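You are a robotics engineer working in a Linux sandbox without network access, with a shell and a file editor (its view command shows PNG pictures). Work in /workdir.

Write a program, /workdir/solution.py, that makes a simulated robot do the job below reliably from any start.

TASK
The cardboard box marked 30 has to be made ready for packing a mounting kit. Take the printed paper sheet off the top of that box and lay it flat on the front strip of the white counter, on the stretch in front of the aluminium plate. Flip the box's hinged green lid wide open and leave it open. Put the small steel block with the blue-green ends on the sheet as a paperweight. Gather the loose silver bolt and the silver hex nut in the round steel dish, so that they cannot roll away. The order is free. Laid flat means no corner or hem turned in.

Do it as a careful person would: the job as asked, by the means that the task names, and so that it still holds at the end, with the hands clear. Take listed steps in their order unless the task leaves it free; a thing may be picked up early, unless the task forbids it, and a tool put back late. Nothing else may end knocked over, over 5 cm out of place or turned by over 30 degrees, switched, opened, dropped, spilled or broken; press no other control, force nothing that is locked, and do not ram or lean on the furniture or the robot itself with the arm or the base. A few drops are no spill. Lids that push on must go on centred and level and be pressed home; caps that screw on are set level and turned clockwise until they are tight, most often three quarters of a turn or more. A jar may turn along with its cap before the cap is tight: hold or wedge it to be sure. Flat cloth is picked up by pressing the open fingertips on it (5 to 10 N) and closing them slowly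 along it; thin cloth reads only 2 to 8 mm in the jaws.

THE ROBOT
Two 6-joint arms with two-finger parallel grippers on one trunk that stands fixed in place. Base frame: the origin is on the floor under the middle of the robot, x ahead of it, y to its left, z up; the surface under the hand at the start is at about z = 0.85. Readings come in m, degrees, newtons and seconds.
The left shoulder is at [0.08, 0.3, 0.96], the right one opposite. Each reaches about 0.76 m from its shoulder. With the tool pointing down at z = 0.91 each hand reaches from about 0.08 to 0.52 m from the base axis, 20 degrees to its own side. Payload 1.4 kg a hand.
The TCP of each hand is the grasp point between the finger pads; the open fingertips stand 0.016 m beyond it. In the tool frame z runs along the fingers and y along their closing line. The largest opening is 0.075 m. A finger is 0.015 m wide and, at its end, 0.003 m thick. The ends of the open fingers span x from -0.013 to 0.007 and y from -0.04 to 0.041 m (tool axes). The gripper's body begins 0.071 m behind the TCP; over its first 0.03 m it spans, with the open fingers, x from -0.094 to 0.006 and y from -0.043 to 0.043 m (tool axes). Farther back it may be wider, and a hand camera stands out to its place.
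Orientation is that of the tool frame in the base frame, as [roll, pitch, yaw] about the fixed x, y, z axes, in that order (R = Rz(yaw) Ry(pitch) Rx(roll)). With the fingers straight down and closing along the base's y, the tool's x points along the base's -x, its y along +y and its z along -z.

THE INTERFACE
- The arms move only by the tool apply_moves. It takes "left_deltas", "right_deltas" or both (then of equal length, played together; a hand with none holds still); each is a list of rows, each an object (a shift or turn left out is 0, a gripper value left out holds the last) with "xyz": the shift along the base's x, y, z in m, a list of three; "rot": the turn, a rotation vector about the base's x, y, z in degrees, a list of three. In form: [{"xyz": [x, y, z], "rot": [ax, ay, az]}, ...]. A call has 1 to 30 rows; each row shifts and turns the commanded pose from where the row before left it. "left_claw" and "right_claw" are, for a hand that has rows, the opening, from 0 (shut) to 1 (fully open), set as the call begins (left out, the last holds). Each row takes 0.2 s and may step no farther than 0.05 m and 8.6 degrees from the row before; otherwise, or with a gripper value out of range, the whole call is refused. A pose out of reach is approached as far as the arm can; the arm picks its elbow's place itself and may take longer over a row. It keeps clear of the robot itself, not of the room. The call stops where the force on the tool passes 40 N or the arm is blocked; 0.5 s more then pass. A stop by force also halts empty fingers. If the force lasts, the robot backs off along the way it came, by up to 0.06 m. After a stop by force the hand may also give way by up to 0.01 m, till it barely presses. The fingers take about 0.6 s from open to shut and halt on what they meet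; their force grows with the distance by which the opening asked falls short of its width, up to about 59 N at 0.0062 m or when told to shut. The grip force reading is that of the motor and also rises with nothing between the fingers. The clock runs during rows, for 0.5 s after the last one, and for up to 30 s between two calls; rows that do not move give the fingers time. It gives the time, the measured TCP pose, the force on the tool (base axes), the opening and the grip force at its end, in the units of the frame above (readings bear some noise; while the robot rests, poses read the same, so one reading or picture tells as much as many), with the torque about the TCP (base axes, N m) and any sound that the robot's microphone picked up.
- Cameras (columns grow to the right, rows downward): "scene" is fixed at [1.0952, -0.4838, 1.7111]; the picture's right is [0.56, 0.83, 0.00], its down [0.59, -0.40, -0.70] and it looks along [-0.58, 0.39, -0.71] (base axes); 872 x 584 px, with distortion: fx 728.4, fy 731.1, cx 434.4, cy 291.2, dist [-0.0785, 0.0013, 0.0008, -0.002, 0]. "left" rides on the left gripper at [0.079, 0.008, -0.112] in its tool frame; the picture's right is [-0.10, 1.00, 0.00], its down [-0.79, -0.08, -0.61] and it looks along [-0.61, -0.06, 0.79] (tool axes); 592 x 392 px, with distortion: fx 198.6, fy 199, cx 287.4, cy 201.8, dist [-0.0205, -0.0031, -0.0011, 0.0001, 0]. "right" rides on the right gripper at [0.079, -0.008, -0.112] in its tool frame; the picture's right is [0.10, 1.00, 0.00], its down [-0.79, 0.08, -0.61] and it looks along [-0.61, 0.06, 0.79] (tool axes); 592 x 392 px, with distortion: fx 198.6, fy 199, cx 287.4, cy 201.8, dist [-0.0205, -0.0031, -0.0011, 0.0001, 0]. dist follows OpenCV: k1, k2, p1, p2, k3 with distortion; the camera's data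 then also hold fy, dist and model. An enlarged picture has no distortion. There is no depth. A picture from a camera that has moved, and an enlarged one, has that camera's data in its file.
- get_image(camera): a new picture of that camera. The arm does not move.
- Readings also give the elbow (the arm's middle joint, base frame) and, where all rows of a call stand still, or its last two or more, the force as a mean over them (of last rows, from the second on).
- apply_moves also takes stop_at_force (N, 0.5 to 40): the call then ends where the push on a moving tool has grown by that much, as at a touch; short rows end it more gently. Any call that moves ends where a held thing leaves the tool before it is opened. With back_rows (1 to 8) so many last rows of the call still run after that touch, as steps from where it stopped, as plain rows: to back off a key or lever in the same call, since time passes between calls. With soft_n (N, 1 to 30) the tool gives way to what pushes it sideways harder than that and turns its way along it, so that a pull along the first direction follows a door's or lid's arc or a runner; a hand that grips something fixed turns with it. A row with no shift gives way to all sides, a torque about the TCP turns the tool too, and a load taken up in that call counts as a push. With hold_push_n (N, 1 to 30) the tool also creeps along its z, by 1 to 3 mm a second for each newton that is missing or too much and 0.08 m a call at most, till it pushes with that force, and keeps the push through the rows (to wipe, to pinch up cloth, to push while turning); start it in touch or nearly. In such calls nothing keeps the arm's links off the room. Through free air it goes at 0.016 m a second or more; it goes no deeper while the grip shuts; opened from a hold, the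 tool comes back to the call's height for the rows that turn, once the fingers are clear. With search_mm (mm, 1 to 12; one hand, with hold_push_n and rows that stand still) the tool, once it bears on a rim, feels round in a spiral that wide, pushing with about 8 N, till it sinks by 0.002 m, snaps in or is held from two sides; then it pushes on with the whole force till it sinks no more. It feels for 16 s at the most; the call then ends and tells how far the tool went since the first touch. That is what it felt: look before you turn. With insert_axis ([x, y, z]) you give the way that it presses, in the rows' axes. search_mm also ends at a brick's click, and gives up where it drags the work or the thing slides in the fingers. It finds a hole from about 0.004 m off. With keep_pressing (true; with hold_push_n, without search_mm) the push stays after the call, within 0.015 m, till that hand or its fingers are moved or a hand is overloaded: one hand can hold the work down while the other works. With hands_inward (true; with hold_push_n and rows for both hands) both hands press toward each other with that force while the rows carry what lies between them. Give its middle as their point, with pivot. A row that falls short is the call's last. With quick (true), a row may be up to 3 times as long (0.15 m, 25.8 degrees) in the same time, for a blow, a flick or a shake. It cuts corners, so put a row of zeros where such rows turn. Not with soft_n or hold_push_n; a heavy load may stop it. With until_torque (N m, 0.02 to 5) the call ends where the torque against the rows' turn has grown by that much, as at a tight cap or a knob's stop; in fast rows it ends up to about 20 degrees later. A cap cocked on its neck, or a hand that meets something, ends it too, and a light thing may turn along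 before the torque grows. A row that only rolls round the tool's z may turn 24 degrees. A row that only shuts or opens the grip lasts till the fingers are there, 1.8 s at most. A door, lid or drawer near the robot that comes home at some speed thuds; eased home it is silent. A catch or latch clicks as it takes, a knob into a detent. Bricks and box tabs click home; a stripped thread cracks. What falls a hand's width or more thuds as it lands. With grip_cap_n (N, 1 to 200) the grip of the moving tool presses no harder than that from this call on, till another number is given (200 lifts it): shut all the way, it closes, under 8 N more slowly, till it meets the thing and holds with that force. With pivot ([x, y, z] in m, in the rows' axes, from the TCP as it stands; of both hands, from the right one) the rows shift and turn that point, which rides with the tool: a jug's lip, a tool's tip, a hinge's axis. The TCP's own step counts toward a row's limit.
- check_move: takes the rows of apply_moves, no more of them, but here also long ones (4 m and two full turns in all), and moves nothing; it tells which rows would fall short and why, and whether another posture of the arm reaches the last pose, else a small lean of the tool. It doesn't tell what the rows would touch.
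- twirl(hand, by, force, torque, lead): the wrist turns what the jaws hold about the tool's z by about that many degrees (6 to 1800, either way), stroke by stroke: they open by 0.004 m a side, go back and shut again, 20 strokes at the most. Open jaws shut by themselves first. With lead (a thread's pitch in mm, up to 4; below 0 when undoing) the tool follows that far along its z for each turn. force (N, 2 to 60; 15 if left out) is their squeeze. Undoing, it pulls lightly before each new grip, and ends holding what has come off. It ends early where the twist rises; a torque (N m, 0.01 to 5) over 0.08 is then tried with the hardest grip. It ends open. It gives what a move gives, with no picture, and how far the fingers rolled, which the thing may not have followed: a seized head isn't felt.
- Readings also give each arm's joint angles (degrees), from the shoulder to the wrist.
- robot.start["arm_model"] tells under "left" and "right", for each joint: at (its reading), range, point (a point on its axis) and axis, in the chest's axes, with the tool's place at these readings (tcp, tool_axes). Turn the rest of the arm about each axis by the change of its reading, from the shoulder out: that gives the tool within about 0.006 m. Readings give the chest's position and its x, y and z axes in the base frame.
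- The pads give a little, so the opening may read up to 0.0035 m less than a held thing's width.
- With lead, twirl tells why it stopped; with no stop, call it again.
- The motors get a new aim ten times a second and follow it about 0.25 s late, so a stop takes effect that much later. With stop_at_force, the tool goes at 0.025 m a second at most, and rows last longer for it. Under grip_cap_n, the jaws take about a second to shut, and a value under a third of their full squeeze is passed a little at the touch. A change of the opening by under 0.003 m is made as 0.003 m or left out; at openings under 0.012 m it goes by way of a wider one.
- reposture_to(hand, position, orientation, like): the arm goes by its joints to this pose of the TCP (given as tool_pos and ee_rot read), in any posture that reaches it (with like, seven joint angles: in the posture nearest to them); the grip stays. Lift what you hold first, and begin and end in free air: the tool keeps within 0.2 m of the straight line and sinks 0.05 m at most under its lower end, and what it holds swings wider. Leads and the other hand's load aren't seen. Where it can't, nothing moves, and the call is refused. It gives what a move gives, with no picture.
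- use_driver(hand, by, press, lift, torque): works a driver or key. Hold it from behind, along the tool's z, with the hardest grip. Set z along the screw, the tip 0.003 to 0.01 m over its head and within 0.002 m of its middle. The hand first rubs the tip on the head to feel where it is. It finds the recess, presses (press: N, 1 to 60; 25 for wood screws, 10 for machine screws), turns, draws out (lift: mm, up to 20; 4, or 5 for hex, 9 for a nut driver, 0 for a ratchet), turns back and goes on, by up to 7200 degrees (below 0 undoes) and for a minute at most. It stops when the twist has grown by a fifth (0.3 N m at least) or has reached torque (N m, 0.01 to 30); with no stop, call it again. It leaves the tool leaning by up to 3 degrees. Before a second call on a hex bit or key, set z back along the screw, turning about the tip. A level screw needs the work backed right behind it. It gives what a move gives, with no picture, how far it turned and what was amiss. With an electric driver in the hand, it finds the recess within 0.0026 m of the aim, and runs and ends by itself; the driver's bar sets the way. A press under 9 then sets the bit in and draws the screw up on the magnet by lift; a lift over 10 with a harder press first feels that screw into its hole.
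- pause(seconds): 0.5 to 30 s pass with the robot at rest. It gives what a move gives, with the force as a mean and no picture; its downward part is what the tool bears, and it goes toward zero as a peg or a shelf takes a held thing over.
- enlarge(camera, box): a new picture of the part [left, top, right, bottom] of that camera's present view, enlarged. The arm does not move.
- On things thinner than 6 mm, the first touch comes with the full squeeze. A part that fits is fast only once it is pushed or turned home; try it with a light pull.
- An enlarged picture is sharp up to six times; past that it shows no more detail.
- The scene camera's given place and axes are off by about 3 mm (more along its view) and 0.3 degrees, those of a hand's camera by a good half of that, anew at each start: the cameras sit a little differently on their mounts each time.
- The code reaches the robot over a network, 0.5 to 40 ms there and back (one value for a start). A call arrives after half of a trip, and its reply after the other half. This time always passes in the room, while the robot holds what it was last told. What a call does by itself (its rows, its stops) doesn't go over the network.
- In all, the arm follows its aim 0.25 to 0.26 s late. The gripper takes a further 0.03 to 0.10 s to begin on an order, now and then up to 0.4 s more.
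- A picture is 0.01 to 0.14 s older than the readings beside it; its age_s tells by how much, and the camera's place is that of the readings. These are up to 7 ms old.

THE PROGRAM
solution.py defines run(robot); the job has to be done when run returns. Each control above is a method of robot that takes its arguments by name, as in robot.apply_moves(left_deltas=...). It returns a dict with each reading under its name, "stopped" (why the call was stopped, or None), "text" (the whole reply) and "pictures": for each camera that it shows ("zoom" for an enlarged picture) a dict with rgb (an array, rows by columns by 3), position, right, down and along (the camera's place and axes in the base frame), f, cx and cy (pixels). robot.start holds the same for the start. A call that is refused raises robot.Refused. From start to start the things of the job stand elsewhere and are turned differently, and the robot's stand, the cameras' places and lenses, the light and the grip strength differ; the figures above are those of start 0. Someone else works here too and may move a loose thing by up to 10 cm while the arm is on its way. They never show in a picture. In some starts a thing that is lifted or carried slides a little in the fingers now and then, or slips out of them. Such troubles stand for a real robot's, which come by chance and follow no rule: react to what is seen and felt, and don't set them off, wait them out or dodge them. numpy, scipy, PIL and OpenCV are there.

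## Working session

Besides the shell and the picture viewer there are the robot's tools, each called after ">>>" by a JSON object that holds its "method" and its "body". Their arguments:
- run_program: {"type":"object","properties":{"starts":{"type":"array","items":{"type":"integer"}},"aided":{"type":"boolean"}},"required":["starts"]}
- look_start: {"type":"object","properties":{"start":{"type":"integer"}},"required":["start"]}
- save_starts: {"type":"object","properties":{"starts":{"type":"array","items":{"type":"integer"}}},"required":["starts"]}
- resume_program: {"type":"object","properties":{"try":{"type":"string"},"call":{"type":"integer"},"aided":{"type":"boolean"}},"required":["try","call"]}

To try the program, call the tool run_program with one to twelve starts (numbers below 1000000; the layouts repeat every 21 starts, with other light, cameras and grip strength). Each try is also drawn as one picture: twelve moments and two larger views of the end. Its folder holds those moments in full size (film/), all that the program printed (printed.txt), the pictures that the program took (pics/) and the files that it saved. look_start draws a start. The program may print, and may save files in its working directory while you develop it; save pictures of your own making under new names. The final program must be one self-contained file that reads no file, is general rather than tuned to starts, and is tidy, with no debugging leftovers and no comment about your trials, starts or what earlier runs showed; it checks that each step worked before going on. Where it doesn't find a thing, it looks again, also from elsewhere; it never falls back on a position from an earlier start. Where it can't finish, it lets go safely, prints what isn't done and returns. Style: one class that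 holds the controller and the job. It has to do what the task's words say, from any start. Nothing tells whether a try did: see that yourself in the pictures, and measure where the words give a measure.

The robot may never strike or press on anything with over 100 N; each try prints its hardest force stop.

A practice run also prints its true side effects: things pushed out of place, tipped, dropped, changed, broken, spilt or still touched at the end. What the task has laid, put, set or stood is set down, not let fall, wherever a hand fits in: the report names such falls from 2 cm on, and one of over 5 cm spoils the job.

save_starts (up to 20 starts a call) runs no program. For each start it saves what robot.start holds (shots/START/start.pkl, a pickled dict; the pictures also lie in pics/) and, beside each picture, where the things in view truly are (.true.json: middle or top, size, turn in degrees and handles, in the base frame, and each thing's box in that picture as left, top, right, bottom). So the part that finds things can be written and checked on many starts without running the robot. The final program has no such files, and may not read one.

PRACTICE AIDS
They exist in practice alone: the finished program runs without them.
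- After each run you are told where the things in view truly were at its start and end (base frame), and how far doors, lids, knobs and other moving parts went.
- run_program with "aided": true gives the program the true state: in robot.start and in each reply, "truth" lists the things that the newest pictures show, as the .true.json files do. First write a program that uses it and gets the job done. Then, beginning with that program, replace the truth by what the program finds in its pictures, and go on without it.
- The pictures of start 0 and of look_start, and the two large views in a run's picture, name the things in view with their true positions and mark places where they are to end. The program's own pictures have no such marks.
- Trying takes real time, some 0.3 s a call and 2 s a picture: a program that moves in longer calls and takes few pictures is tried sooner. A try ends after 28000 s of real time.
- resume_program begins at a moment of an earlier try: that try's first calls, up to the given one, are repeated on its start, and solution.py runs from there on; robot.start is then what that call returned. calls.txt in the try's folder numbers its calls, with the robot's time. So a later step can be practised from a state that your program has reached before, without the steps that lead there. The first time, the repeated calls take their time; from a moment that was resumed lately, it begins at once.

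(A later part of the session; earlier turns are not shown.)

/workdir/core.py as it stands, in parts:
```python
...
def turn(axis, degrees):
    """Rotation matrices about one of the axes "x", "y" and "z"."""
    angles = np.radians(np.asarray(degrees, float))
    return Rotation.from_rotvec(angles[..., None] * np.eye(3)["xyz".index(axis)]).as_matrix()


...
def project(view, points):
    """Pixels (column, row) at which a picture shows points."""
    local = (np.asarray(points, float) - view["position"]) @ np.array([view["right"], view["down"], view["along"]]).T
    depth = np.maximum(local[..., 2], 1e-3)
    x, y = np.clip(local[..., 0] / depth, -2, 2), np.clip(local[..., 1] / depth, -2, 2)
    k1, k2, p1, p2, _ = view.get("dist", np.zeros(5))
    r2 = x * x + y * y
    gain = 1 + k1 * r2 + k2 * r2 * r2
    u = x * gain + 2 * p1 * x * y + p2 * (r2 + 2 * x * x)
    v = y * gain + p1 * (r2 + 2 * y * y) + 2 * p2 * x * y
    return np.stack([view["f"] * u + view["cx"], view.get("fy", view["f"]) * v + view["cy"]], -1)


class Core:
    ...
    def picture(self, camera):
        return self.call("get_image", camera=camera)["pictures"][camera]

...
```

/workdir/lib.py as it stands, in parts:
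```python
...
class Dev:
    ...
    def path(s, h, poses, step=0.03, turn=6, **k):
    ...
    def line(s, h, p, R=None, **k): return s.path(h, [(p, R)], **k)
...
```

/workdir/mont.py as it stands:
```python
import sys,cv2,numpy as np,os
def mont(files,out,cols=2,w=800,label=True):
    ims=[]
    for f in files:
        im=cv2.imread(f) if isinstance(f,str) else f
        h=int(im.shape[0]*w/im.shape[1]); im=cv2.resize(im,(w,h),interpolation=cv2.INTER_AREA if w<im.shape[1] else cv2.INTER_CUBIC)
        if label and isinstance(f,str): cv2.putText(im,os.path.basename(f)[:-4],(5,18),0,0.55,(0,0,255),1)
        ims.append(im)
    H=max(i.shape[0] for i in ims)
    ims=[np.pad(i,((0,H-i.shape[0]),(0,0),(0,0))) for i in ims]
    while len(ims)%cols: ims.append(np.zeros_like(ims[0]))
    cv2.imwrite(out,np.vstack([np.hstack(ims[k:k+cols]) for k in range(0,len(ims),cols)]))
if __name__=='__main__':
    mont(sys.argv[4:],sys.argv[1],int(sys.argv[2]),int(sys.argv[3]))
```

>>> {"method": "run_program", "body": {"starts": [3,9,14,5,29], "aided": true}}

```text
start 3: the program ran to its end; ended at 37 s after 37 calls; force stops 0; side effects: none; picture: runs/015_start3/film.png
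truly, at the start (base frame, m): printed paper sheet middle [0.645, 0.045, 0.918], its own corners [[0.591, 0.128, 0.918], [0.592, -0.037, 0.92], [0.699, -0.037, 0.918], [0.698, 0.128, 0.919]], 100% lying open; counter front strip top [0.405, 0.07, 0.85], turned -90.0 degrees; white cardboard box lid middle [0.641, 0.045, 0.916], turned to -0.0 degrees (shut 0.0, open 165.0); small sample block middle [0.378, 0.216, 0.859], turned -42.0 degrees; bolt middle [0.521, -0.194, 0.859], turned 98.0 degrees; nut middle [0.536, 0.037, 0.854], turned 74.0 degrees; steel parts dish middle [0.355, -0.207, 0.871], turned -71.0 degrees; grey laptop network plug middle [0.595, -0.527, 0.862], turned 1.0 degrees; suction tool middle [0.67, -0.192, 1.026], turned 87.0 degrees; dark laptop ctrl key middle [0.668, 0.31, 0.868], slid to -0.0 (shut 0.0, open 0.002); dark laptop alt key middle [0.668, 0.327, 0.868], slid to -0.0 (shut 0.0, open 0.002); dark laptop left key middle [0.669, 0.292, 0.868], slid to -0.0 (shut 0.0, open 0.002); dark laptop up key middle [0.67, 0.274, 0.868], slid to -0.0 (shut 0.0, open 0.002); dark laptop down key middle [0.67, 0.256, 0.868], slid to -0.0 (shut 0.0, open 0.002); dark laptop right key middle [0.671, 0.238, 0.868], slid to -0.0 (shut 0.0, open 0.002); dark laptop space key middle [0.665, 0.388, 0.868], slid to -0.0 (shut 0.0, open 0.002)
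truly, at the end (base frame, m): printed paper sheet middle [0.645, 0.045, 0.918], its own corners [[0.591, 0.128, 0.918], [0.592, -0.037, 0.92], [0.699, -0.037, 0.918], [0.698, 0.128, 0.919]], 100% lying open; white cardboard box lid middle [0.641, 0.045, 0.916], turned to -0.0 degrees (shut 0.0, open 165.0); small sample block middle [0.378, 0.216, 0.859], turned -42.0 degrees; bolt middle [0.521, -0.194, 0.859], turned 98.0 degrees; parts dish top [0.355, -0.207, 0.864], turned -71.0 degrees; nut middle [0.536, 0.037, 0.854], turned 74.0 degrees; white cardboard box middle [0.646, 0.045, 0.886], turned -90.0 degrees; steel parts dish middle [0.355, -0.207, 0.871], turned -71.0 degrees; dark laptop right key middle [0.671, 0.238, 0.868], slid to -0.0 (shut 0.0, open 0.002); suction tool middle [0.67, -0.192, 1.026], turned 87.0 degrees; dark laptop end key middle [0.69, 0.239, 0.868], slid to -0.0 (shut 0.0, open 0.002); brass round connector middle [0.799, -0.045, 0.863], turned 1.0 degrees; dark laptop down key middle [0.67, 0.256, 0.868], slid to -0.0 (shut 0.0, open 0.002); dark laptop pgdn key middle [0.708, 0.239, 0.868], slid to -0.0 (shut 0.0, open 0.002); dark laptop up key middle [0.67, 0.274, 0.868], slid to -0.0 (shut 0.0, open 0.002); silver round connector middle [0.818, -0.046, 0.863], turned -5.0 degrees
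truly, parts that move: white cardboard box lid turns from 0 (shut) to 165 (open) degrees: -0 at the start, -0 to -0 on the way, -0 at the end; dark laptop ctrl key slides from 0 (shut) to 2 (open) mm: -0 at the start, -0 to -0 on the way, -0 at the end; dark laptop alt key slides from 0 (shut) to 2 (open) mm: -0 at the start, -0 to -0 on the way, -0 at the end; dark laptop left key slides from 0 (shut) to 2 (open) mm: -0 at the start, -0 to -0 on the way, -0 at the end; dark laptop up key slides from 0 (shut) to 2 (open) mm: -0 at the start, -0 to -0 on the way, -0 at the end; dark laptop down key slides from 0 (shut) to 2 (open) mm: -0 at the start, -0 to -0 on the way, -0 at the end; dark laptop right key slides from 0 (shut) to 2 (open) mm: -0 at the start, -0 to -0 on the way, -0 at the end; dark laptop space key slides from 0 (shut) to 2 (open) mm: -0 at the start, -0 to -0 on the way, -0 at the end

start 9: the program ran to its end; ended at 35 s after 37 calls; force stops 0; side effects: none; picture: runs/015_start9/film.png
truly, at the start (base frame, m): printed paper sheet middle [0.695, -0.105, 0.918], its own corners [[0.641, -0.022, 0.918], [0.642, -0.187, 0.92], [0.749, -0.187, 0.918], [0.748, -0.022, 0.919]], 100% lying open; counter front strip top [0.455, -0.08, 0.85], turned -90.0 degrees; white cardboard box lid middle [0.691, -0.105, 0.916], turned to -0.0 degrees (shut 0.0, open 165.0); small sample block middle [0.376, 0.193, 0.859], turned -26.0 degrees; bolt middle [0.472, -0.295, 0.859], turned -50.0 degrees; parts dish top [0.463, -0.477, 0.864], turned -113.0 degrees; nut middle [0.513, -0.231, 0.854], turned -127.0 degrees; steel parts dish middle [0.463, -0.477, 0.871], turned -113.0 degrees; dark laptop menu key middle [0.712, 0.316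, 0.868], slid to -0.0 (shut 0.0, open 0.002); dark laptop alt key middle [0.713, 0.298, 0.868], slid to -0.0 (shut 0.0, open 0.002); dark laptop fn key middle [0.712, 0.334, 0.868], slid to -0.0 (shut 0.0, open 0.002); dark laptop ctrl key middle [0.711, 0.354, 0.868], slid to -0.0 (shut 0.0, open 0.002); dark laptop network plug middle [0.705, 0.394, 0.86], turned 2.0 degrees; dark laptop space key middle [0.715, 0.238, 0.868], slid to -0.0 (shut 0.0, open 0.002); dark laptop Z key middle [0.731, 0.317, 0.868], slid to -0.0 (shut 0.0, open 0.002); dark laptop X key middle [0.732, 0.299, 0.868], slid to -0.0 (shut 0.0, open 0.002)
truly, at the end (base frame, m): printed paper sheet middle [0.695, -0.105, 0.918], its own corners [[0.641, -0.022, 0.918], [0.642, -0.187, 0.92], [0.749, -0.187, 0.918], [0.748, -0.022, 0.919]], 100% lying open; counter front strip top [0.455, -0.08, 0.85], turned -90.0 degrees; white cardboard box lid middle [0.691, -0.105, 0.916], turned to -0.0 degrees (shut 0.0, open 165.0); small sample block middle [0.376, 0.193, 0.859], turned -26.0 degrees; bolt middle [0.472, -0.295, 0.859], turned -50.0 degrees; parts dish top [0.463, -0.477, 0.864], turned -113.0 degrees; nut middle [0.513, -0.231, 0.854], turned -127.0 degrees; white cardboard box middle [0.696, -0.105, 0.886], turned -90.0 degrees; dark laptop right key middle [0.721, 0.088, 0.868], slid to -0.0 (shut 0.0, open 0.002); dark laptop end key middle [0.74, 0.089, 0.868], slid to -0.0 (shut 0.0, open 0.002); dark laptop down key middle [0.72, 0.106, 0.868], slid to -0.0 (shut 0.0, open 0.002); dark laptop pgdn key middle [0.758, 0.089, 0.868], slid to -0.0 (shut 0.0, open 0.002); dark laptop up key middle [0.72, 0.124, 0.868], slid to -0.0 (shut 0.0, open 0.002); dark laptop shift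 key middle [0.738, 0.122, 0.868], slid to -0.0 (shut 0.0, open 0.002); dark laptop pgup key middle [0.777, 0.09, 0.868], slid to -0.0 (shut 0.0, open 0.002); dark laptop left key middle [0.719, 0.142, 0.868], slid to -0.0 (shut 0.0, open 0.002)
truly, parts that move: white cardboard box lid turns from 0 (shut) to 165 (open) degrees: -0 at the start, -0 to -0 on the way, -0 at the end; dark laptop menu key slides from 0 (shut) to 2 (open) mm: -0 at the start, -0 to -0 on the way, -0 at the end; dark laptop alt key slides from 0 (shut) to 2 (open) mm: -0 at the start, -0 to -0 on the way, -0 at the end; dark laptop fn key slides from 0 (shut) to 2 (open) mm: -0 at the start, -0 to -0 on the way, -0 at the end; dark laptop ctrl key slides from 0 (shut) to 2 (open) mm: -0 at the start, -0 to -0 on the way, -0 at the end; dark laptop space key slides from 0 (shut) to 2 (open) mm: -0 at the start, -0 to -0 on the way, -0 at the end; dark laptop Z key slides from 0 (shut) to 2 (open) mm: -0 at the start, -0 to -0 on the way, -0 at the end; dark laptop X key slides from 0 (shut) to 2 (open) mm: -0 at the start, -0 to -0 on the way, -0 at the end

start 14: the program ran to its end; ended at 35 s after 37 calls; force stops 0; side effects: none; picture: runs/015_start14/film.png
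truly, at the start (base frame, m): printed paper sheet middle [0.645, 0.045, 0.918], its own corners [[0.591, 0.128, 0.918], [0.592, -0.037, 0.92], [0.699, -0.037, 0.918], [0.698, 0.128, 0.919]], 100% lying open; counter front strip top [0.405, 0.07, 0.85], turned -90.0 degrees; white cardboard box lid middle [0.641, 0.045, 0.916], turned to -0.0 degrees (shut 0.0, open 165.0); small sample block middle [0.49, 0.172, 0.859], turned 48.0 degrees; bolt middle [0.481, -0.162, 0.859], turned 76.0 degrees; parts dish top [0.467, -0.303, 0.864], turned -165.0 degrees; nut middle [0.449, -0.091, 0.854], turned -60.0 degrees; steel parts dish middle [0.467, -0.303, 0.871], turned -165.0 degrees; dark laptop ctrl key middle [0.668, 0.31, 0.868], slid to -0.0 (shut 0.0, open 0.002); dark laptop left key middle [0.669, 0.292, 0.868], slid to -0.0 (shut 0.0, open 0.002); dark laptop alt key middle [0.668, 0.327, 0.868], slid to -0.0 (shut 0.0, open 0.002); dark laptop up key middle [0.67, 0.274, 0.868], slid to -0.0 (shut 0.0, open 0.002); dark laptop down key middle [0.67, 0.256, 0.868], slid to -0.0 (shut 0.0, open 0.002); dark laptop right key middle [0.671, 0.238, 0.868], slid to -0.0 (shut 0.0, open 0.002); dark laptop space key middle [0.665, 0.388, 0.868], slid to -0.0 (shut 0.0, open 0.002); dark laptop slash key middle [0.687, 0.306, 0.868], slid to -0.0 (shut 0.0, open 0.002)
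truly, at the end (base frame, m): printed paper sheet middle [0.645, 0.045, 0.918], its own corners [[0.591, 0.128, 0.918], [0.592, -0.037, 0.92], [0.699, -0.037, 0.918], [0.698, 0.128, 0.919]], 100% lying open; counter front strip top [0.405, 0.07, 0.85], turned -90.0 degrees; white cardboard box lid middle [0.641, 0.045, 0.916], turned to -0.0 degrees (shut 0.0, open 165.0); small sample block middle [0.49, 0.172, 0.859], turned 48.0 degrees; bolt middle [0.481, -0.162, 0.859], turned 76.0 degrees; parts dish top [0.467, -0.303, 0.864], turned -165.0 degrees; nut middle [0.449, -0.091, 0.854], turned -60.0 degrees; white cardboard box middle [0.646, 0.045, 0.886], turned -90.0 degrees; dark laptop right key middle [0.671, 0.238, 0.868], slid to -0.0 (shut 0.0, open 0.002); brass round connector middle [0.799, -0.045, 0.863], turned 1.0 degrees; steel parts dish middle [0.467, -0.303, 0.871], turned -165.0 degrees; dark laptop end key middle [0.69, 0.239, 0.868], slid to -0.0 (shut 0.0, open 0.002); suction tool middle [0.67, -0.192, 1.026], turned 87.0 degrees; dark laptop down key middle [0.67, 0.256, 0.868], slid to -0.0 (shut 0.0, open 0.002); dark laptop pgdn key middle [0.708, 0.239, 0.868], slid to -0.0 (shut 0.0, open 0.002); silver round connector middle [0.818, -0.046, 0.863], turned -5.0 degrees
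truly, parts that move: white cardboard box lid turns from 0 (shut) to 165 (open) degrees: -0 at the start, -0 to -0 on the way, -0 at the end; dark laptop ctrl key slides from 0 (shut) to 2 (open) mm: -0 at the start, -0 to -0 on the way, -0 at the end; dark laptop left key slides from 0 (shut) to 2 (open) mm: -0 at the start, -0 to -0 on the way, -0 at the end; dark laptop alt key slides from 0 (shut) to 2 (open) mm: -0 at the start, -0 to -0 on the way, -0 at the end; dark laptop up key slides from 0 (shut) to 2 (open) mm: -0 at the start, -0 to -0 on the way, -0 at the end; dark laptop down key slides from 0 (shut) to 2 (open) mm: -0 at the start, -0 to -0 on the way, -0 at the end; dark laptop right key slides from 0 (shut) to 2 (open) mm: -0 at the start, -0 to -0 on the way, -0 at the end; dark laptop space key slides from 0 (shut) to 2 (open) mm: -0 at the start, -0 to -0 on the way, -0 at the end

start 5: the program ran to its end; ended at 37 s after 37 calls; force stops 0; side effects: none; picture: runs/015_start5/film.png
truly, at the start (base frame, m): printed paper sheet middle [0.695, 0.195, 0.918], its own corners [[0.641, 0.278, 0.918], [0.642, 0.113, 0.92], [0.749, 0.113, 0.918], [0.748, 0.278, 0.919]], 100% lying open; counter front strip top [0.455, 0.22, 0.85], turned -90.0 degrees; white cardboard box lid middle [0.691, 0.195, 0.916], turned to -0.0 degrees (shut 0.0, open 165.0); small sample block middle [0.386, 0.466, 0.859], turned -134.0 degrees; bolt middle [0.551, -0.058, 0.859], turned -2.0 degrees; parts dish top [0.409, -0.15, 0.864], turned -153.0 degrees; nut middle [0.416, 0.101, 0.854], turned 49.0 degrees; steel parts dish middle [0.409, -0.15, 0.871], turned -153.0 degrees; grey laptop network plug middle [0.645, -0.377, 0.862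], turned 1.0 degrees; demo flyer middle [0.435, -0.58, 0.85], its own corners [[0.35, -0.677, 0.85], [0.498, -0.692, 0.85], [0.52, -0.483, 0.85], [0.372, -0.468, 0.85]], 100% lying open; grey laptop ctrl key middle [0.672, -0.412, 0.873], slid to -0.0 (shut 0.0, open 0.002); grey laptop fn key middle [0.672, -0.432, 0.873], slid to -0.0 (shut 0.0, open 0.002); white cardboard box middle [0.696, 0.195, 0.886], turned -90.0 degrees; grey laptop menu key middle [0.673, -0.45, 0.873], slid to -0.0 (shut 0.0, open 0.002); right top drawer middle [0.539, -0.52, 0.708], slid to 0.0 (shut 0.0, open 0.42); grey laptop shift key middle [0.69, -0.421, 0.873], slid to -0.0 (shut 0.0, open 0.002)
truly, at the end (base frame, m): printed paper sheet middle [0.695, 0.195, 0.918], its own corners [[0.641, 0.278, 0.918], [0.642, 0.113, 0.92], [0.749, 0.113, 0.918], [0.748, 0.278, 0.919]], 100% lying open; counter front strip top [0.455, 0.22, 0.85], turned -90.0 degrees; white cardboard box lid middle [0.691, 0.195, 0.916], turned to -0.0 degrees (shut 0.0, open 165.0); small sample block middle [0.386, 0.466, 0.859], turned -134.0 degrees; bolt middle [0.551, -0.058, 0.859], turned -2.0 degrees; parts dish top [0.409, -0.15, 0.864], turned -153.0 degrees; nut middle [0.416, 0.101, 0.854], turned 49.0 degrees; white cardboard box middle [0.696, 0.195, 0.886], turned -90.0 degrees; dark laptop right key middle [0.721, 0.388, 0.868], slid to -0.0 (shut 0.0, open 0.002); suction tool middle [0.72, -0.042, 1.026], turned 87.0 degrees; dark laptop end key middle [0.74, 0.389, 0.868], slid to -0.0 (shut 0.0, open 0.002); brass round connector middle [0.849, 0.105, 0.863], turned 1.0 degrees; dark laptop down key middle [0.72, 0.406, 0.868], slid to -0.0 (shut 0.0, open 0.002); dark laptop pgdn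 key middle [0.758, 0.389, 0.868], slid to -0.0 (shut 0.0, open 0.002); dark laptop up key middle [0.72, 0.424, 0.868], slid to -0.0 (shut 0.0, open 0.002); silver round connector middle [0.868, 0.104, 0.863], turned -5.0 degrees
truly, parts that move: white cardboard box lid turns from 0 (shut) to 165 (open) degrees: -0 at the start, -0 to -0 on the way, -0 at the end; grey laptop ctrl key slides from 0 (shut) to 2 (open) mm: -0 at the start, -0 to -0 on the way, -0 at the end; grey laptop fn key slides from 0 (shut) to 2 (open) mm: -0 at the start, -0 to -0 on the way, -0 at the end; grey laptop menu key slides from 0 (shut) to 2 (open) mm: -0 at the start, -0 to -0 on the way, -0 at the end; right top drawer slides from 0 (shut) to 420 (open) mm: 0 at the start, 0 to 0 on the way, 0 at the end; grey laptop shift key slides from 0 (shut) to 2 (open) mm: -0 at the start, -0 to -0 on the way, -0 at the end; grey laptop alt key slides from 0 (shut) to 2 (open) mm: -0 at the start, -0 to -0 on the way, -0 at the end; grey laptop Z key slides from 0 (shut) to 2 (open) mm: -0 at the start, -0 to -0 on the way, -0 at the end

start 29: the program ran to its end; ended at 37 s after 37 calls; force stops 0; side effects: none; picture: runs/015_start29/film.png
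truly, at the start (base frame, m): printed paper sheet middle [0.695, -0.105, 0.918], its own corners [[0.641, -0.022, 0.918], [0.642, -0.187, 0.92], [0.749, -0.187, 0.918], [0.748, -0.022, 0.919]], 100% lying open; counter front strip top [0.455, -0.08, 0.85], turned -90.0 degrees; white cardboard box lid middle [0.691, -0.105, 0.916], turned to -0.0 degrees (shut 0.0, open 165.0); small sample block middle [0.52, 0.132, 0.859], turned -116.0 degrees; bolt middle [0.585, -0.433, 0.859], turned 29.0 degrees; parts dish top [0.42, -0.46, 0.864], turned 45.0 degrees; nut middle [0.494, -0.178, 0.854], turned -44.0 degrees; steel parts dish middle [0.42, -0.46, 0.871], turned 45.0 degrees; dark laptop menu key middle [0.712, 0.316, 0.868], slid to -0.0 (shut 0.0, open 0.002); dark laptop alt key middle [0.713, 0.298, 0.868], slid to -0.0 (shut 0.0, open 0.002); dark laptop fn key middle [0.712, 0.334, 0.868], slid to -0.0 (shut 0.0, open 0.002); dark laptop ctrl key middle [0.711, 0.354, 0.868], slid to -0.0 (shut 0.0, open 0.002); dark laptop space key middle [0.715, 0.238, 0.868], slid to -0.0 (shut 0.0, open 0.002); dark laptop Z key middle [0.731, 0.317, 0.868], slid to -0.0 (shut 0.0, open 0.002); dark laptop X key middle [0.732, 0.299, 0.868], slid to -0.0 (shut 0.0, open 0.002); dark laptop C key middle [0.732, 0.281, 0.868], slid to -0.0 (shut 0.0, open 0.002)
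truly, at the end (base frame, m): printed paper sheet middle [0.695, -0.105, 0.918], its own corners [[0.641, -0.022, 0.918], [0.642, -0.187, 0.92], [0.749, -0.187, 0.918], [0.748, -0.022, 0.919]], 100% lying open; counter front strip top [0.455, -0.08, 0.85], turned -90.0 degrees; white cardboard box lid middle [0.691, -0.105, 0.916], turned to -0.0 degrees (shut 0.0, open 165.0); small sample block middle [0.52, 0.132, 0.859], turned -116.0 degrees; bolt middle [0.585, -0.433, 0.859], turned 29.0 degrees; parts dish top [0.42, -0.46, 0.864], turned 45.0 degrees; nut middle [0.494, -0.178, 0.854], turned -44.0 degrees; white cardboard box middle [0.696, -0.105, 0.886], turned -90.0 degrees; dark laptop right key middle [0.721, 0.088, 0.868], slid to -0.0 (shut 0.0, open 0.002); dark laptop end key middle [0.74, 0.089, 0.868], slid to -0.0 (shut 0.0, open 0.002); dark laptop down key middle [0.72, 0.106, 0.868], slid to -0.0 (shut 0.0, open 0.002); dark laptop pgdn key middle [0.758, 0.089, 0.868], slid to -0.0 (shut 0.0, open 0.002); dark laptop up key middle [0.72, 0.124, 0.868], slid to -0.0 (shut 0.0, open 0.002); dark laptop shift key middle [0.738, 0.122, 0.868], slid to -0.0 (shut 0.0, open 0.002); dark laptop pgup key middle [0.777, 0.09, 0.868], slid to -0.0 (shut 0.0, open 0.002); dark laptop left key middle [0.719, 0.142, 0.868], slid to -0.0 (shut 0.0, open 0.002)
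truly, parts that move: white cardboard box lid turns from 0 (shut) to 165 (open) degrees: -0 at the start, -0 to -0 on the way, -0 at the end; dark laptop menu key slides from 0 (shut) to 2 (open) mm: -0 at the start, -0 to -0 on the way, -0 at the end; dark laptop alt key slides from 0 (shut) to 2 (open) mm: -0 at the start, -0 to -0 on the way, -0 at the end; dark laptop fn key slides from 0 (shut) to 2 (open) mm: -0 at the start, -0 to -0 on the way, -0 at the end; dark laptop ctrl key slides from 0 (shut) to 2 (open) mm: -0 at the start, -0 to -0 on the way, -0 at the end; dark laptop space key slides from 0 (shut) to 2 (open) mm: -0 at the start, -0 to -0 on the way, -0 at the end; dark laptop Z key slides from 0 (shut) to 2 (open) mm: -0 at the start, -0 to -0 on the way, -0 at the end; dark laptop X key slides from 0 (shut) to 2 (open) mm: -0 at the start, -0 to -0 on the way, -0 at the end
```

```bash
cd /workdir; cat > dev.py <<'EOF'
import pickle,glob,cv2,numpy as np
def datasets():
    out=[]
    for f in sorted(glob.glob('/workdir/runs/01[45]_*/data.pkl')):
        D=pickle.load(open(f,'rb')); out.append((f.split('/')[-2].split('start')[1],{t:(v,h) for t,v,h in D['items']},D['truth']))
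    return out
EOF
python - <<'EOF'
import sys; sys.path.insert(0,'/workdir')
from dev import *; from mont import mont
ims=[]
for s,it,T in datasets():
    if s in('9','14'): ims+=[it['b_drag_z'][0]['rgb'][...,::-1].copy(),it['b_lid_z'][0]['rgb'][...,::-1].copy()]; print(ims[-1].shape)
mont(ims,'/workdir/tmp/a.png',2,950)
EOF
```

```text
(393, 592, 3)
(393, 592, 3)
```

View /workdir/tmp/a.png

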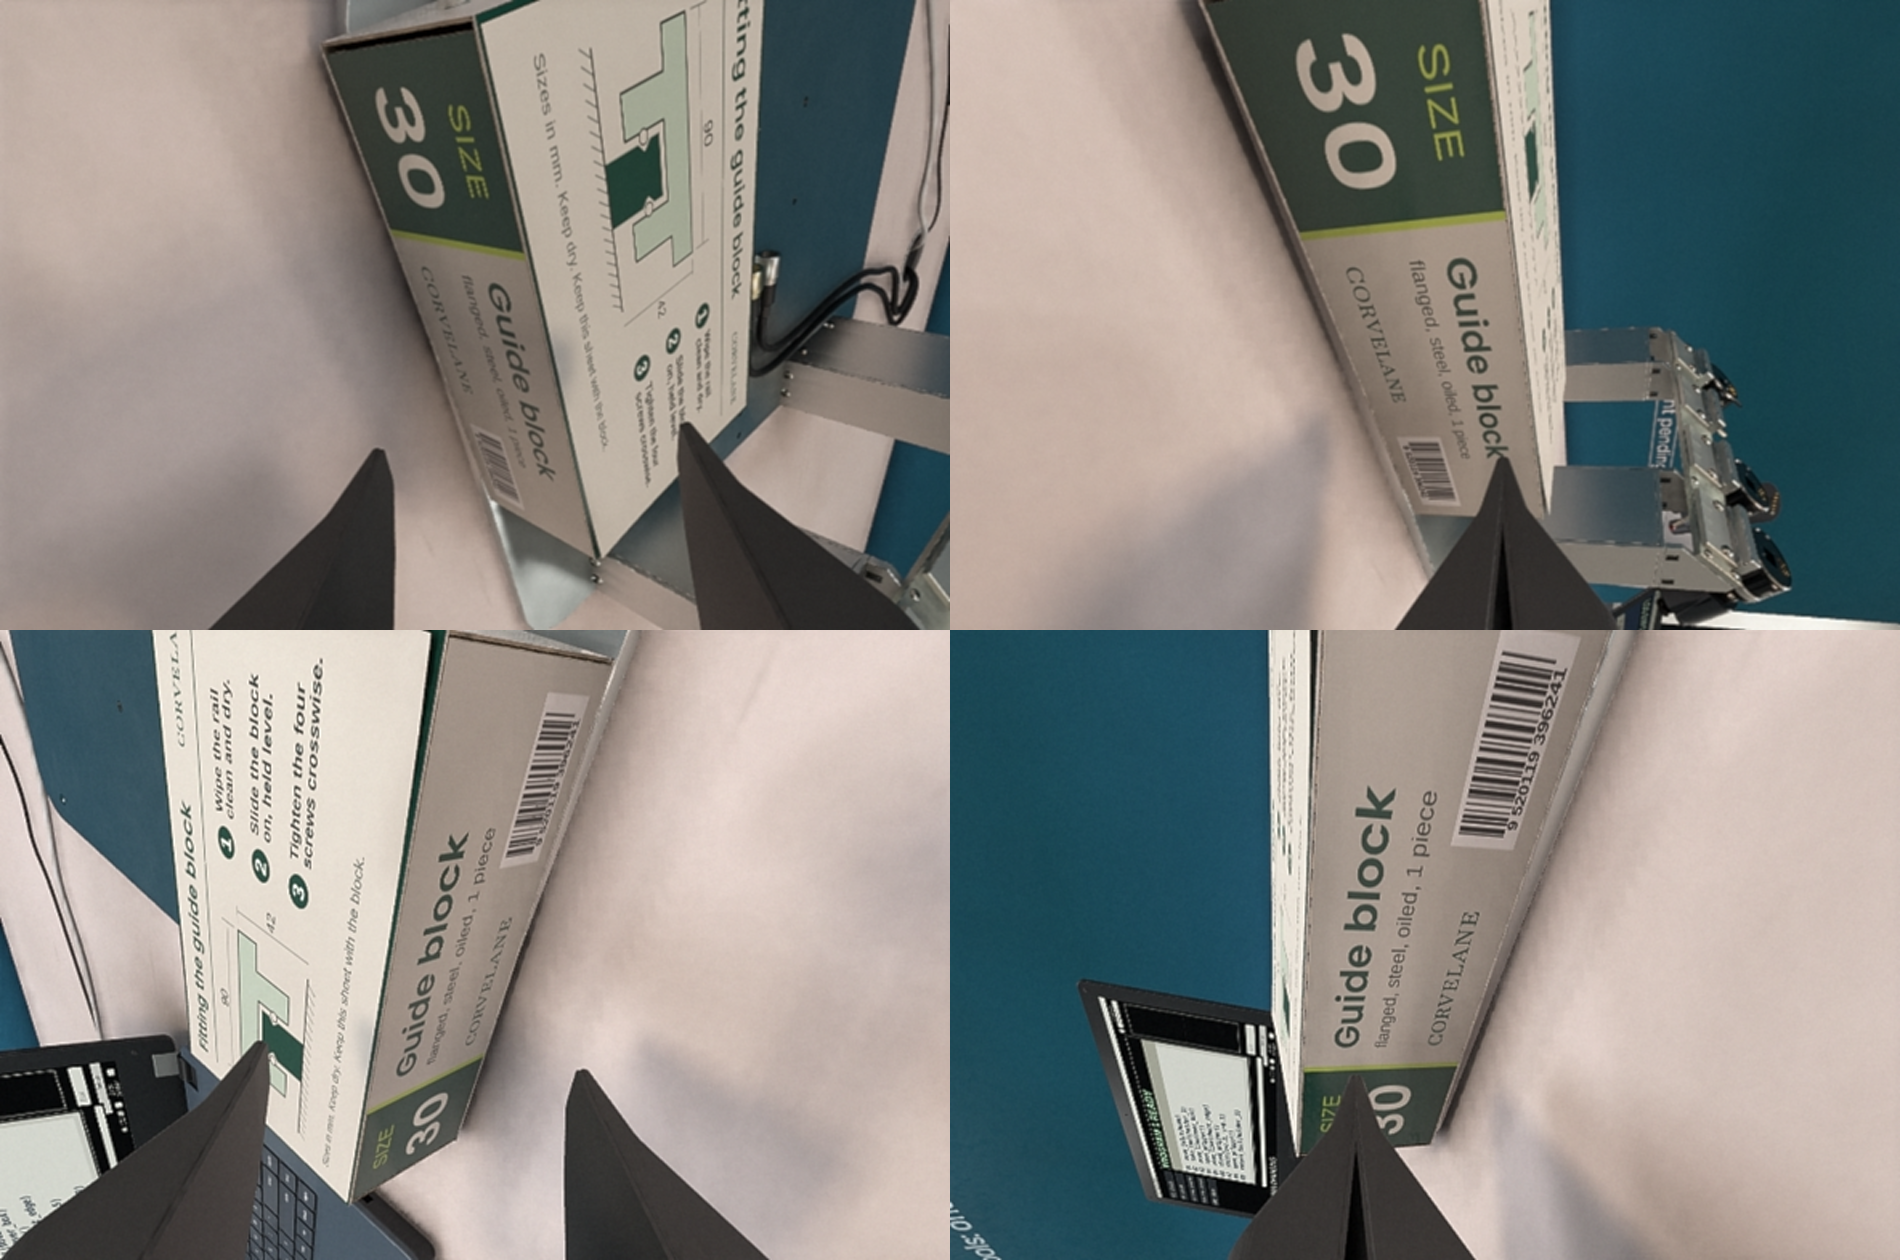

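```bash
cd /workdir; cat > t_rect.py <<'EOF'
import sys,json; sys.path.insert(0,'/workdir')
from dev import *; from core import project
D={s:(it,T) for s,it,T in datasets()}
k=592/950; S=5
def rect(img,src,w,h,m=0):
    H=cv2.getPerspectiveTransform(np.float32(src),np.float32([[0,0],[w,0],[w,h],[0,h]])*S)
    o=cv2.warpPerspective(img,H,(int(w*S),int(h*S)),flags=cv2.INTER_CUBIC).copy(); return o
def grid(o):
    g=o.copy()
    for x in range(0,o.shape[1],10*S): cv2.line(g,(x,0),(x,o.shape[0]),(255,0,0),1); cv2.putText(o,str(x//S),(x+2,10),0,0.35,(0,0,255),1)
    for y in range(0,o.shape[0],10*S): cv2.line(g,(0,y),(o.shape[1],y),(255,0,0),1); cv2.putText(o,str(y//S),(2,y+10),0,0.35,(0,0,255),1)
    return cv2.addWeighted(o,.75,g,.25,0)
a=rect(D['14'][0]['b_drag_z'][0]['rgb'],np.array([[475,15],[601,557],[490,499],[323,42]])*k-0.2,168,61)
b=rect(D['9'][0]['b_drag_z'][0]['rgb'],np.array([[351,570],[447,2],[611,30],[458,508]])*k-0.2,168,61)
it,T=D['8']; c=np.array(T['printed paper sheet']['centre']); v=it['z_sheet'][0]
px=np.array([[53,56],[879,46],[883,583],[57,587]])*0.0002
P=np.stack([c[0]-(px[:,1]-0.07),c[1]-(px[:,0]-0.1),[0.918]*4],-1)
s=rect(v['rgb'],project(v,P),165,107)
cv2.imwrite('tmp/sheet_rect.png',s[...,::-1]); cv2.imwrite('tmp/front_rect.png',b[...,::-1])
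im=cv2.imread('runs/009_start0/pics/065_zoom.png')[...,::-1]; j=json.load(open('runs/009_start0/pics/065_zoom.json')); j={k:np.array(x) for k,x in j.items()}
u,w=np.meshgrid(np.arange(-0.1,0.1,0.0002),np.arange(-0.07,0.07,0.0002)); uv=project(j,np.stack([0.66-w,0.045-u,0*u+0.917],-1)).astype(np.float32)
l=cv2.remap(im,uv[...,0],uv[...,1],1)
out=np.zeros((1250,1900,3),np.uint8)
out[:305,:840]=grid(a); out[320:625,:840]=grid(b); out[:535,900:900+825]=grid(s); out[550:1250,900:1900]=grid(l)
cv2.imwrite('tmp/a.png',out[...,::-1])
EOF
python t_rect.py
```

```text
(no output)
```

View /workdir/tmp/a.png

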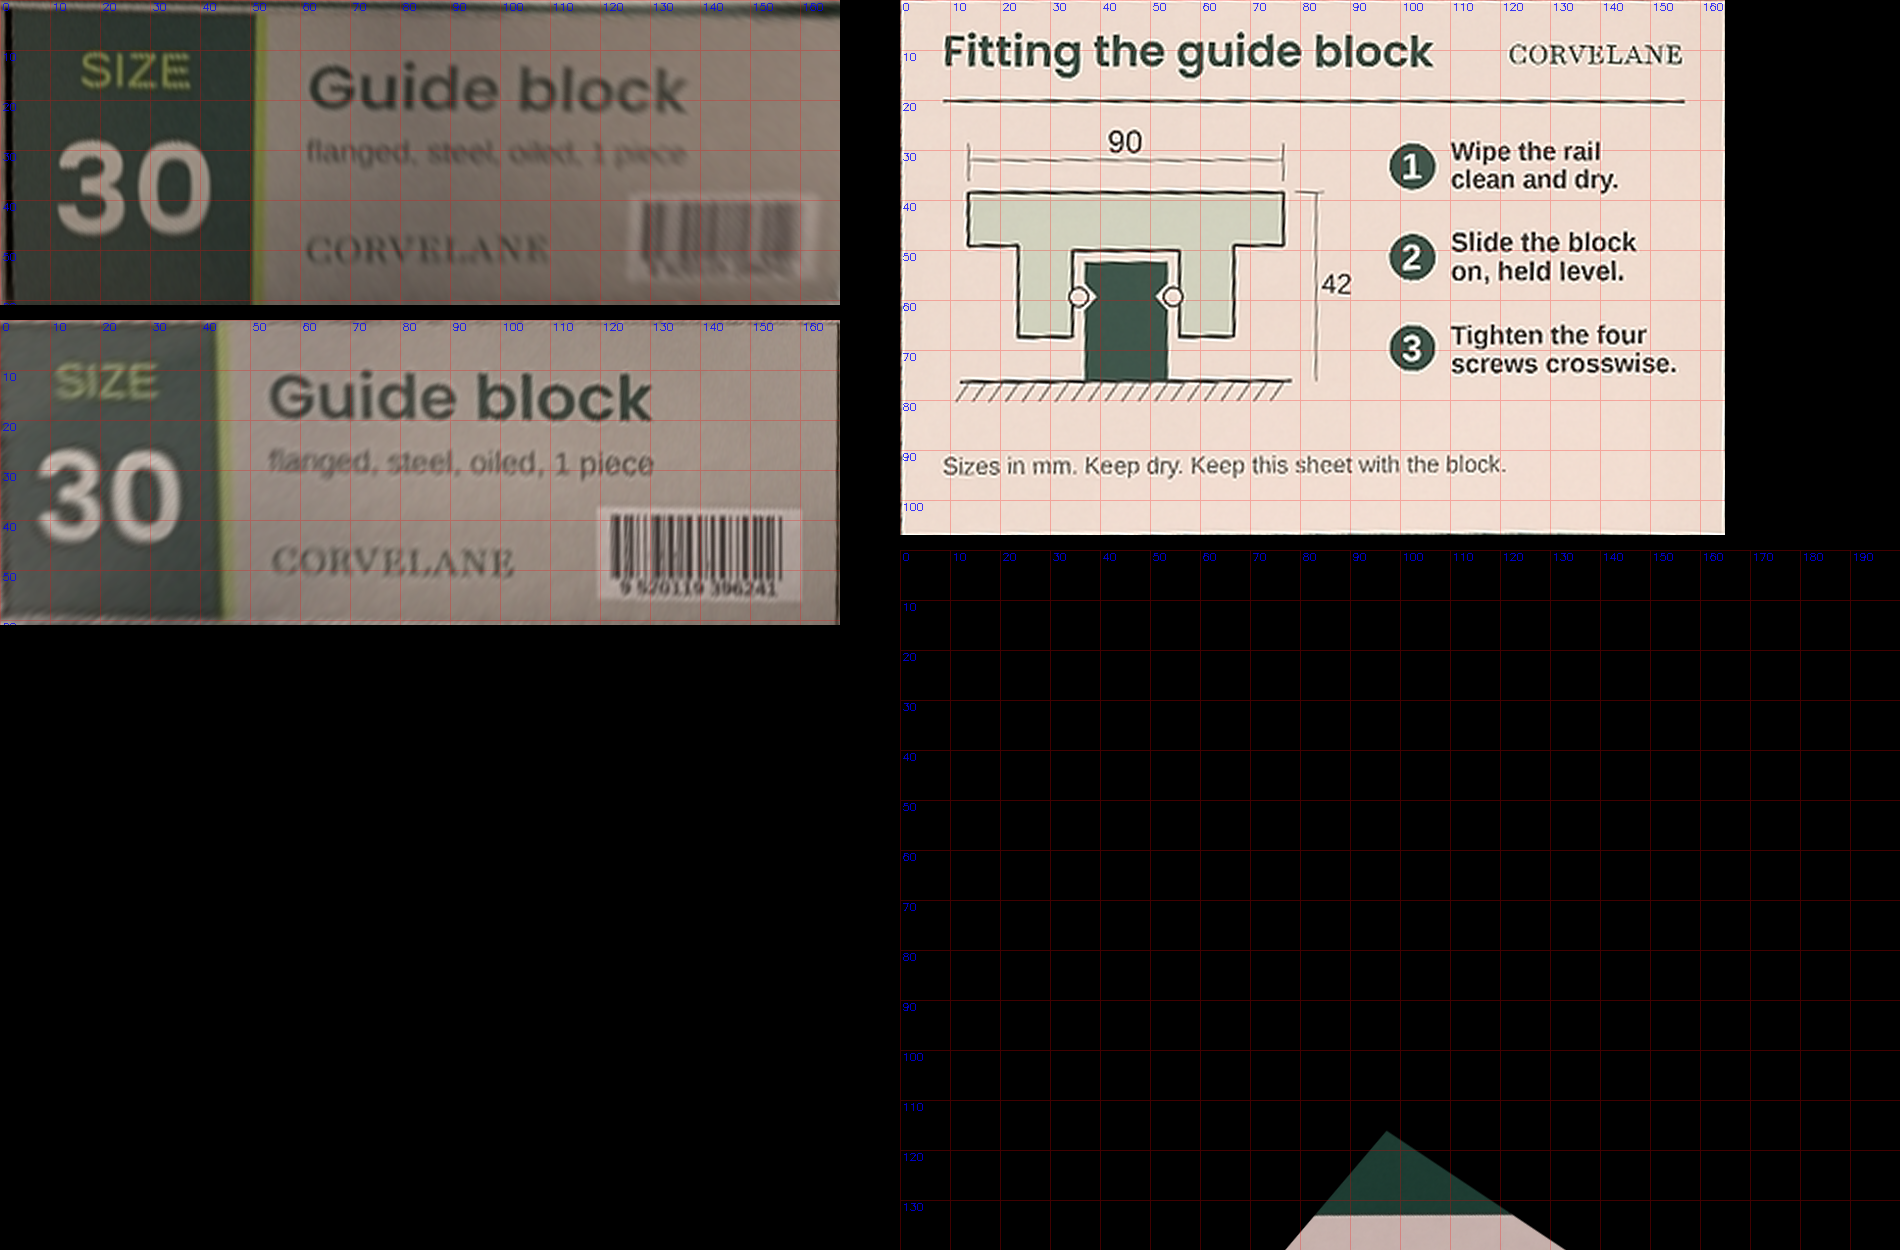

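```bash
cd /workdir
cat > see.py <<'EOF'
import cv2
import numpy as np
from scipy import ndimage
from scipy.spatial.transform import Rotation

TABLE = 0.85
UP = np.array([0.0, 0.0, 1.0])


def turn(axis, degrees):
    """Rotation matrices about one of the axes "x", "y" and "z"."""
    angles = np.radians(np.asarray(degrees, float))
    return Rotation.from_rotvec(angles[..., None] * np.eye(3)["xyz".index(axis)]).as_matrix()


def frame(place=(0, 0, 0), axes=np.eye(3)):
    """A 4 x 4 pose."""
    pose = np.eye(4)
    pose[:3, :3], pose[:3, 3] = axes, place
    return pose


def lens(picture):
    """The 3 x 4 projection of a picture without distortion."""
    inner = [[picture["f"], 0, picture["cx"]], [0, picture["f"], picture["cy"]], [0, 0, 1]]
    axes = np.array([picture["right"], picture["down"], picture["along"]])
    return inner @ np.column_stack([axes, -axes @ picture["position"]])


def project(projection, points):
    spots = np.asarray(points) @ projection[:, :3].T + projection[:, 3]
    return spots[..., :2] / np.maximum(spots[..., 2:], 1e-3)


def rectify(image, projection, pose, shape, grain):
    """The x-y plane of a pose as a picture, with x up and y to the left; NaN where it is not seen."""
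    rows, columns = shape
    grid = grain * np.array([[0, -1, (rows - 1) / 2], [-1, 0, (columns - 1) / 2], [0, 0, 0], [0, 0, 1 / grain]])
    return cv2.warpPerspective(image, projection @ pose @ grid, (columns, rows),
                               flags=cv2.INTER_LINEAR | cv2.WARP_INVERSE_MAP, borderValue=[np.nan] * 3)


def artwork(width, height, bars, discs=()):
    """Brightness of a printed face, a pixel to the millimetre, from bars and discs of ink."""
    ink = np.zeros((4 * height, 4 * width), np.float32)
    for left, top, right, bottom, darkness in bars:
        ink[round(4 * top):round(4 * bottom), round(4 * left):round(4 * right)] = darkness
    for column, row, radius, darkness in discs:
        cv2.circle(ink, (round(4 * column), round(4 * row)), round(4 * radius), darkness, -1)
    return np.log(1 - cv2.resize(ink, (width, height), interpolation=cv2.INTER_AREA))


SHEET_PRINT = artwork(165, 107, [
    (8.5, 8, 35.5, 13.5, .36), (38.5, 8, 52.5, 13.5, .36), (55.5, 8, 80.5, 13.5, .36), (83, 8, 106.5, 13.5, .36),
    (121.5, 9, 156.5, 13, .2), (8.5, 19.75, 157, 20.5, .7), (8.5, 91.5, 121, 95, .15),
    (13.25, 38.25, 77, 49.25, .7), (23.25, 49, 67.25, 67.75, .7), (13.75, 38.75, 76.5, 48.75, .08),
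    (23.75, 48, 66.75, 67.25, .08), (34.25, 49.75, 56.25, 67.75, .7), (34.75, 50.25, 55.75, 68, 0),
    (37, 52.5, 53.5, 76, .65), (12, 75.75, 78, 76.5, .7), (11, 76.5, 77, 80, .1),
    (110, 28.5, 140, 32.5, .3), (110, 34, 143.5, 38, .3), (110, 46.5, 147, 50.5, .3),
    (110, 52.5, 144.5, 56.5, .3), (110, 65, 149, 69, .3), (110, 71, 155, 75, .3)],
    [(102.5, 33.2, 4.5, .55), (102.5, 51.5, 4.5, .55), (102.5, 69.7, 4.5, .55)])


def slopes(image, blur):
    """Smoothed gradients, capped so that no single strong edge rules."""
    steps = np.nan_to_num(np.dstack([cv2.Sobel(image, -1, 1, 0, ksize=1), cv2.Sobel(image, -1, 0, 1, ksize=1)]), copy=False)
    steps = cv2.GaussianBlur(steps, (0, 0), blur)
    return steps / np.sqrt(np.square(steps).sum(2, keepdims=True) + np.float32(0.25 / blur) ** 2)


def fit(image, projection, faces, spread, rounds=14):
    """Parameters near zero at which faces(parameters), pairs of print and pose, look most like the picture."""
    random, spread = np.random.default_rng(0), np.array(spread, float)
    mean, scatter = 0 * spread, np.diag(spread ** 2)
    for blur in np.geomspace(5, 1.2, rounds):
        models = [slopes(art, blur) for art, _ in faces(mean)]

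        def likeness(parameters):
            seen = [slopes(rectify(image, projection, pose, art.shape, 0.001), blur) for art, pose in faces(parameters)]
            return np.mean([np.vdot(a, b) / np.sqrt(np.vdot(a, a) * np.vdot(b, b) + 1e-6) for a, b in zip(seen, models)])

        tries = random.multivariate_normal(mean, scatter, 20 * len(spread))
        scores = [likeness(each) - 0.002 * np.sum((each / spread) ** 2) for each in tries]
        best = tries[np.argsort(scores)[-len(tries) // 6:]]
        scatter = 0.3 * scatter + 0.7 * (best - mean).T @ (best - mean) / len(best)
        mean = best.mean(0)
    return mean, likeness(mean)
EOF
cat > t_fit.py <<'EOF'
import sys,time; sys.path.insert(0,'/workdir')
from dev import *; from see import *
def grey(v): return np.log(v['rgb'].astype(np.float32).mean(2)+10)
ims=[]
for s,it,T in datasets():
    if 'b_drag_z' not in it: continue
    v,(h,(tp,tR),_,op)=it['b_drag_z']
    oc=np.array(T['printed paper sheet']['own_corners']); c=oc.mean(0); c[2]=0.918
    d=oc[3]+oc[2]-oc[0]-oc[1]; S=frame(c,turn('z',np.degrees(np.arctan2(d[1],d[0]))))
    def err(p):
        R=Rotation.from_rotvec(p[3:],degrees=True).as_matrix(); return np.linalg.inv(frame(tp+p[:3]-R@tp,R))
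    t=time.time(); p,sc=fit(grey(v),lens(v),lambda p:[(SHEET_PRINT,err(p)@S)],[.006]*3+[3]*3,24)
    print(s,h,np.round(p[:3]*1000,1),np.round(p[3:],1),round(sc,2),round(time.time()-t,1))
    B=np.array(T['white cardboard box lid']['pivot']); F=frame([B[0]-0.1105,B[1]-0.001,0.8865],turn('y',-90))
    a=rectify(v['rgb'].astype(np.float32),lens(v),err(p)@S,(117*4,180*4),0.00025); b=rectify(v['rgb'].astype(np.float32),lens(v),err(p)@F,(71*4,180*4),0.00025)
    ims.append(np.nan_to_num(np.vstack([a,b])).astype(np.uint8)[...,::-1].copy())
from mont import mont; mont(ims,'tmp/a.png',3,660)
EOF
python t_fit.py
```

```text
14 left [-2.8  4.7 -3.1] [ 0.5  0.8 -0.4] 0.8 1.7
29 right [-4.5  3.2  3.7] [ 0.2 -1.   0.1] 0.83 1.7
3 left [-8.7 -3.4  4.9] [-3.1 -1.8  0.8] 0.83 1.7
5 left [-4.1  4.1  3.2] [-2.2 -0.7  0.7] 0.83 1.7
9 right [ -1.3  -2.5 -10.6] [-0.1  2.2 -1.9] 0.76 1.7
```

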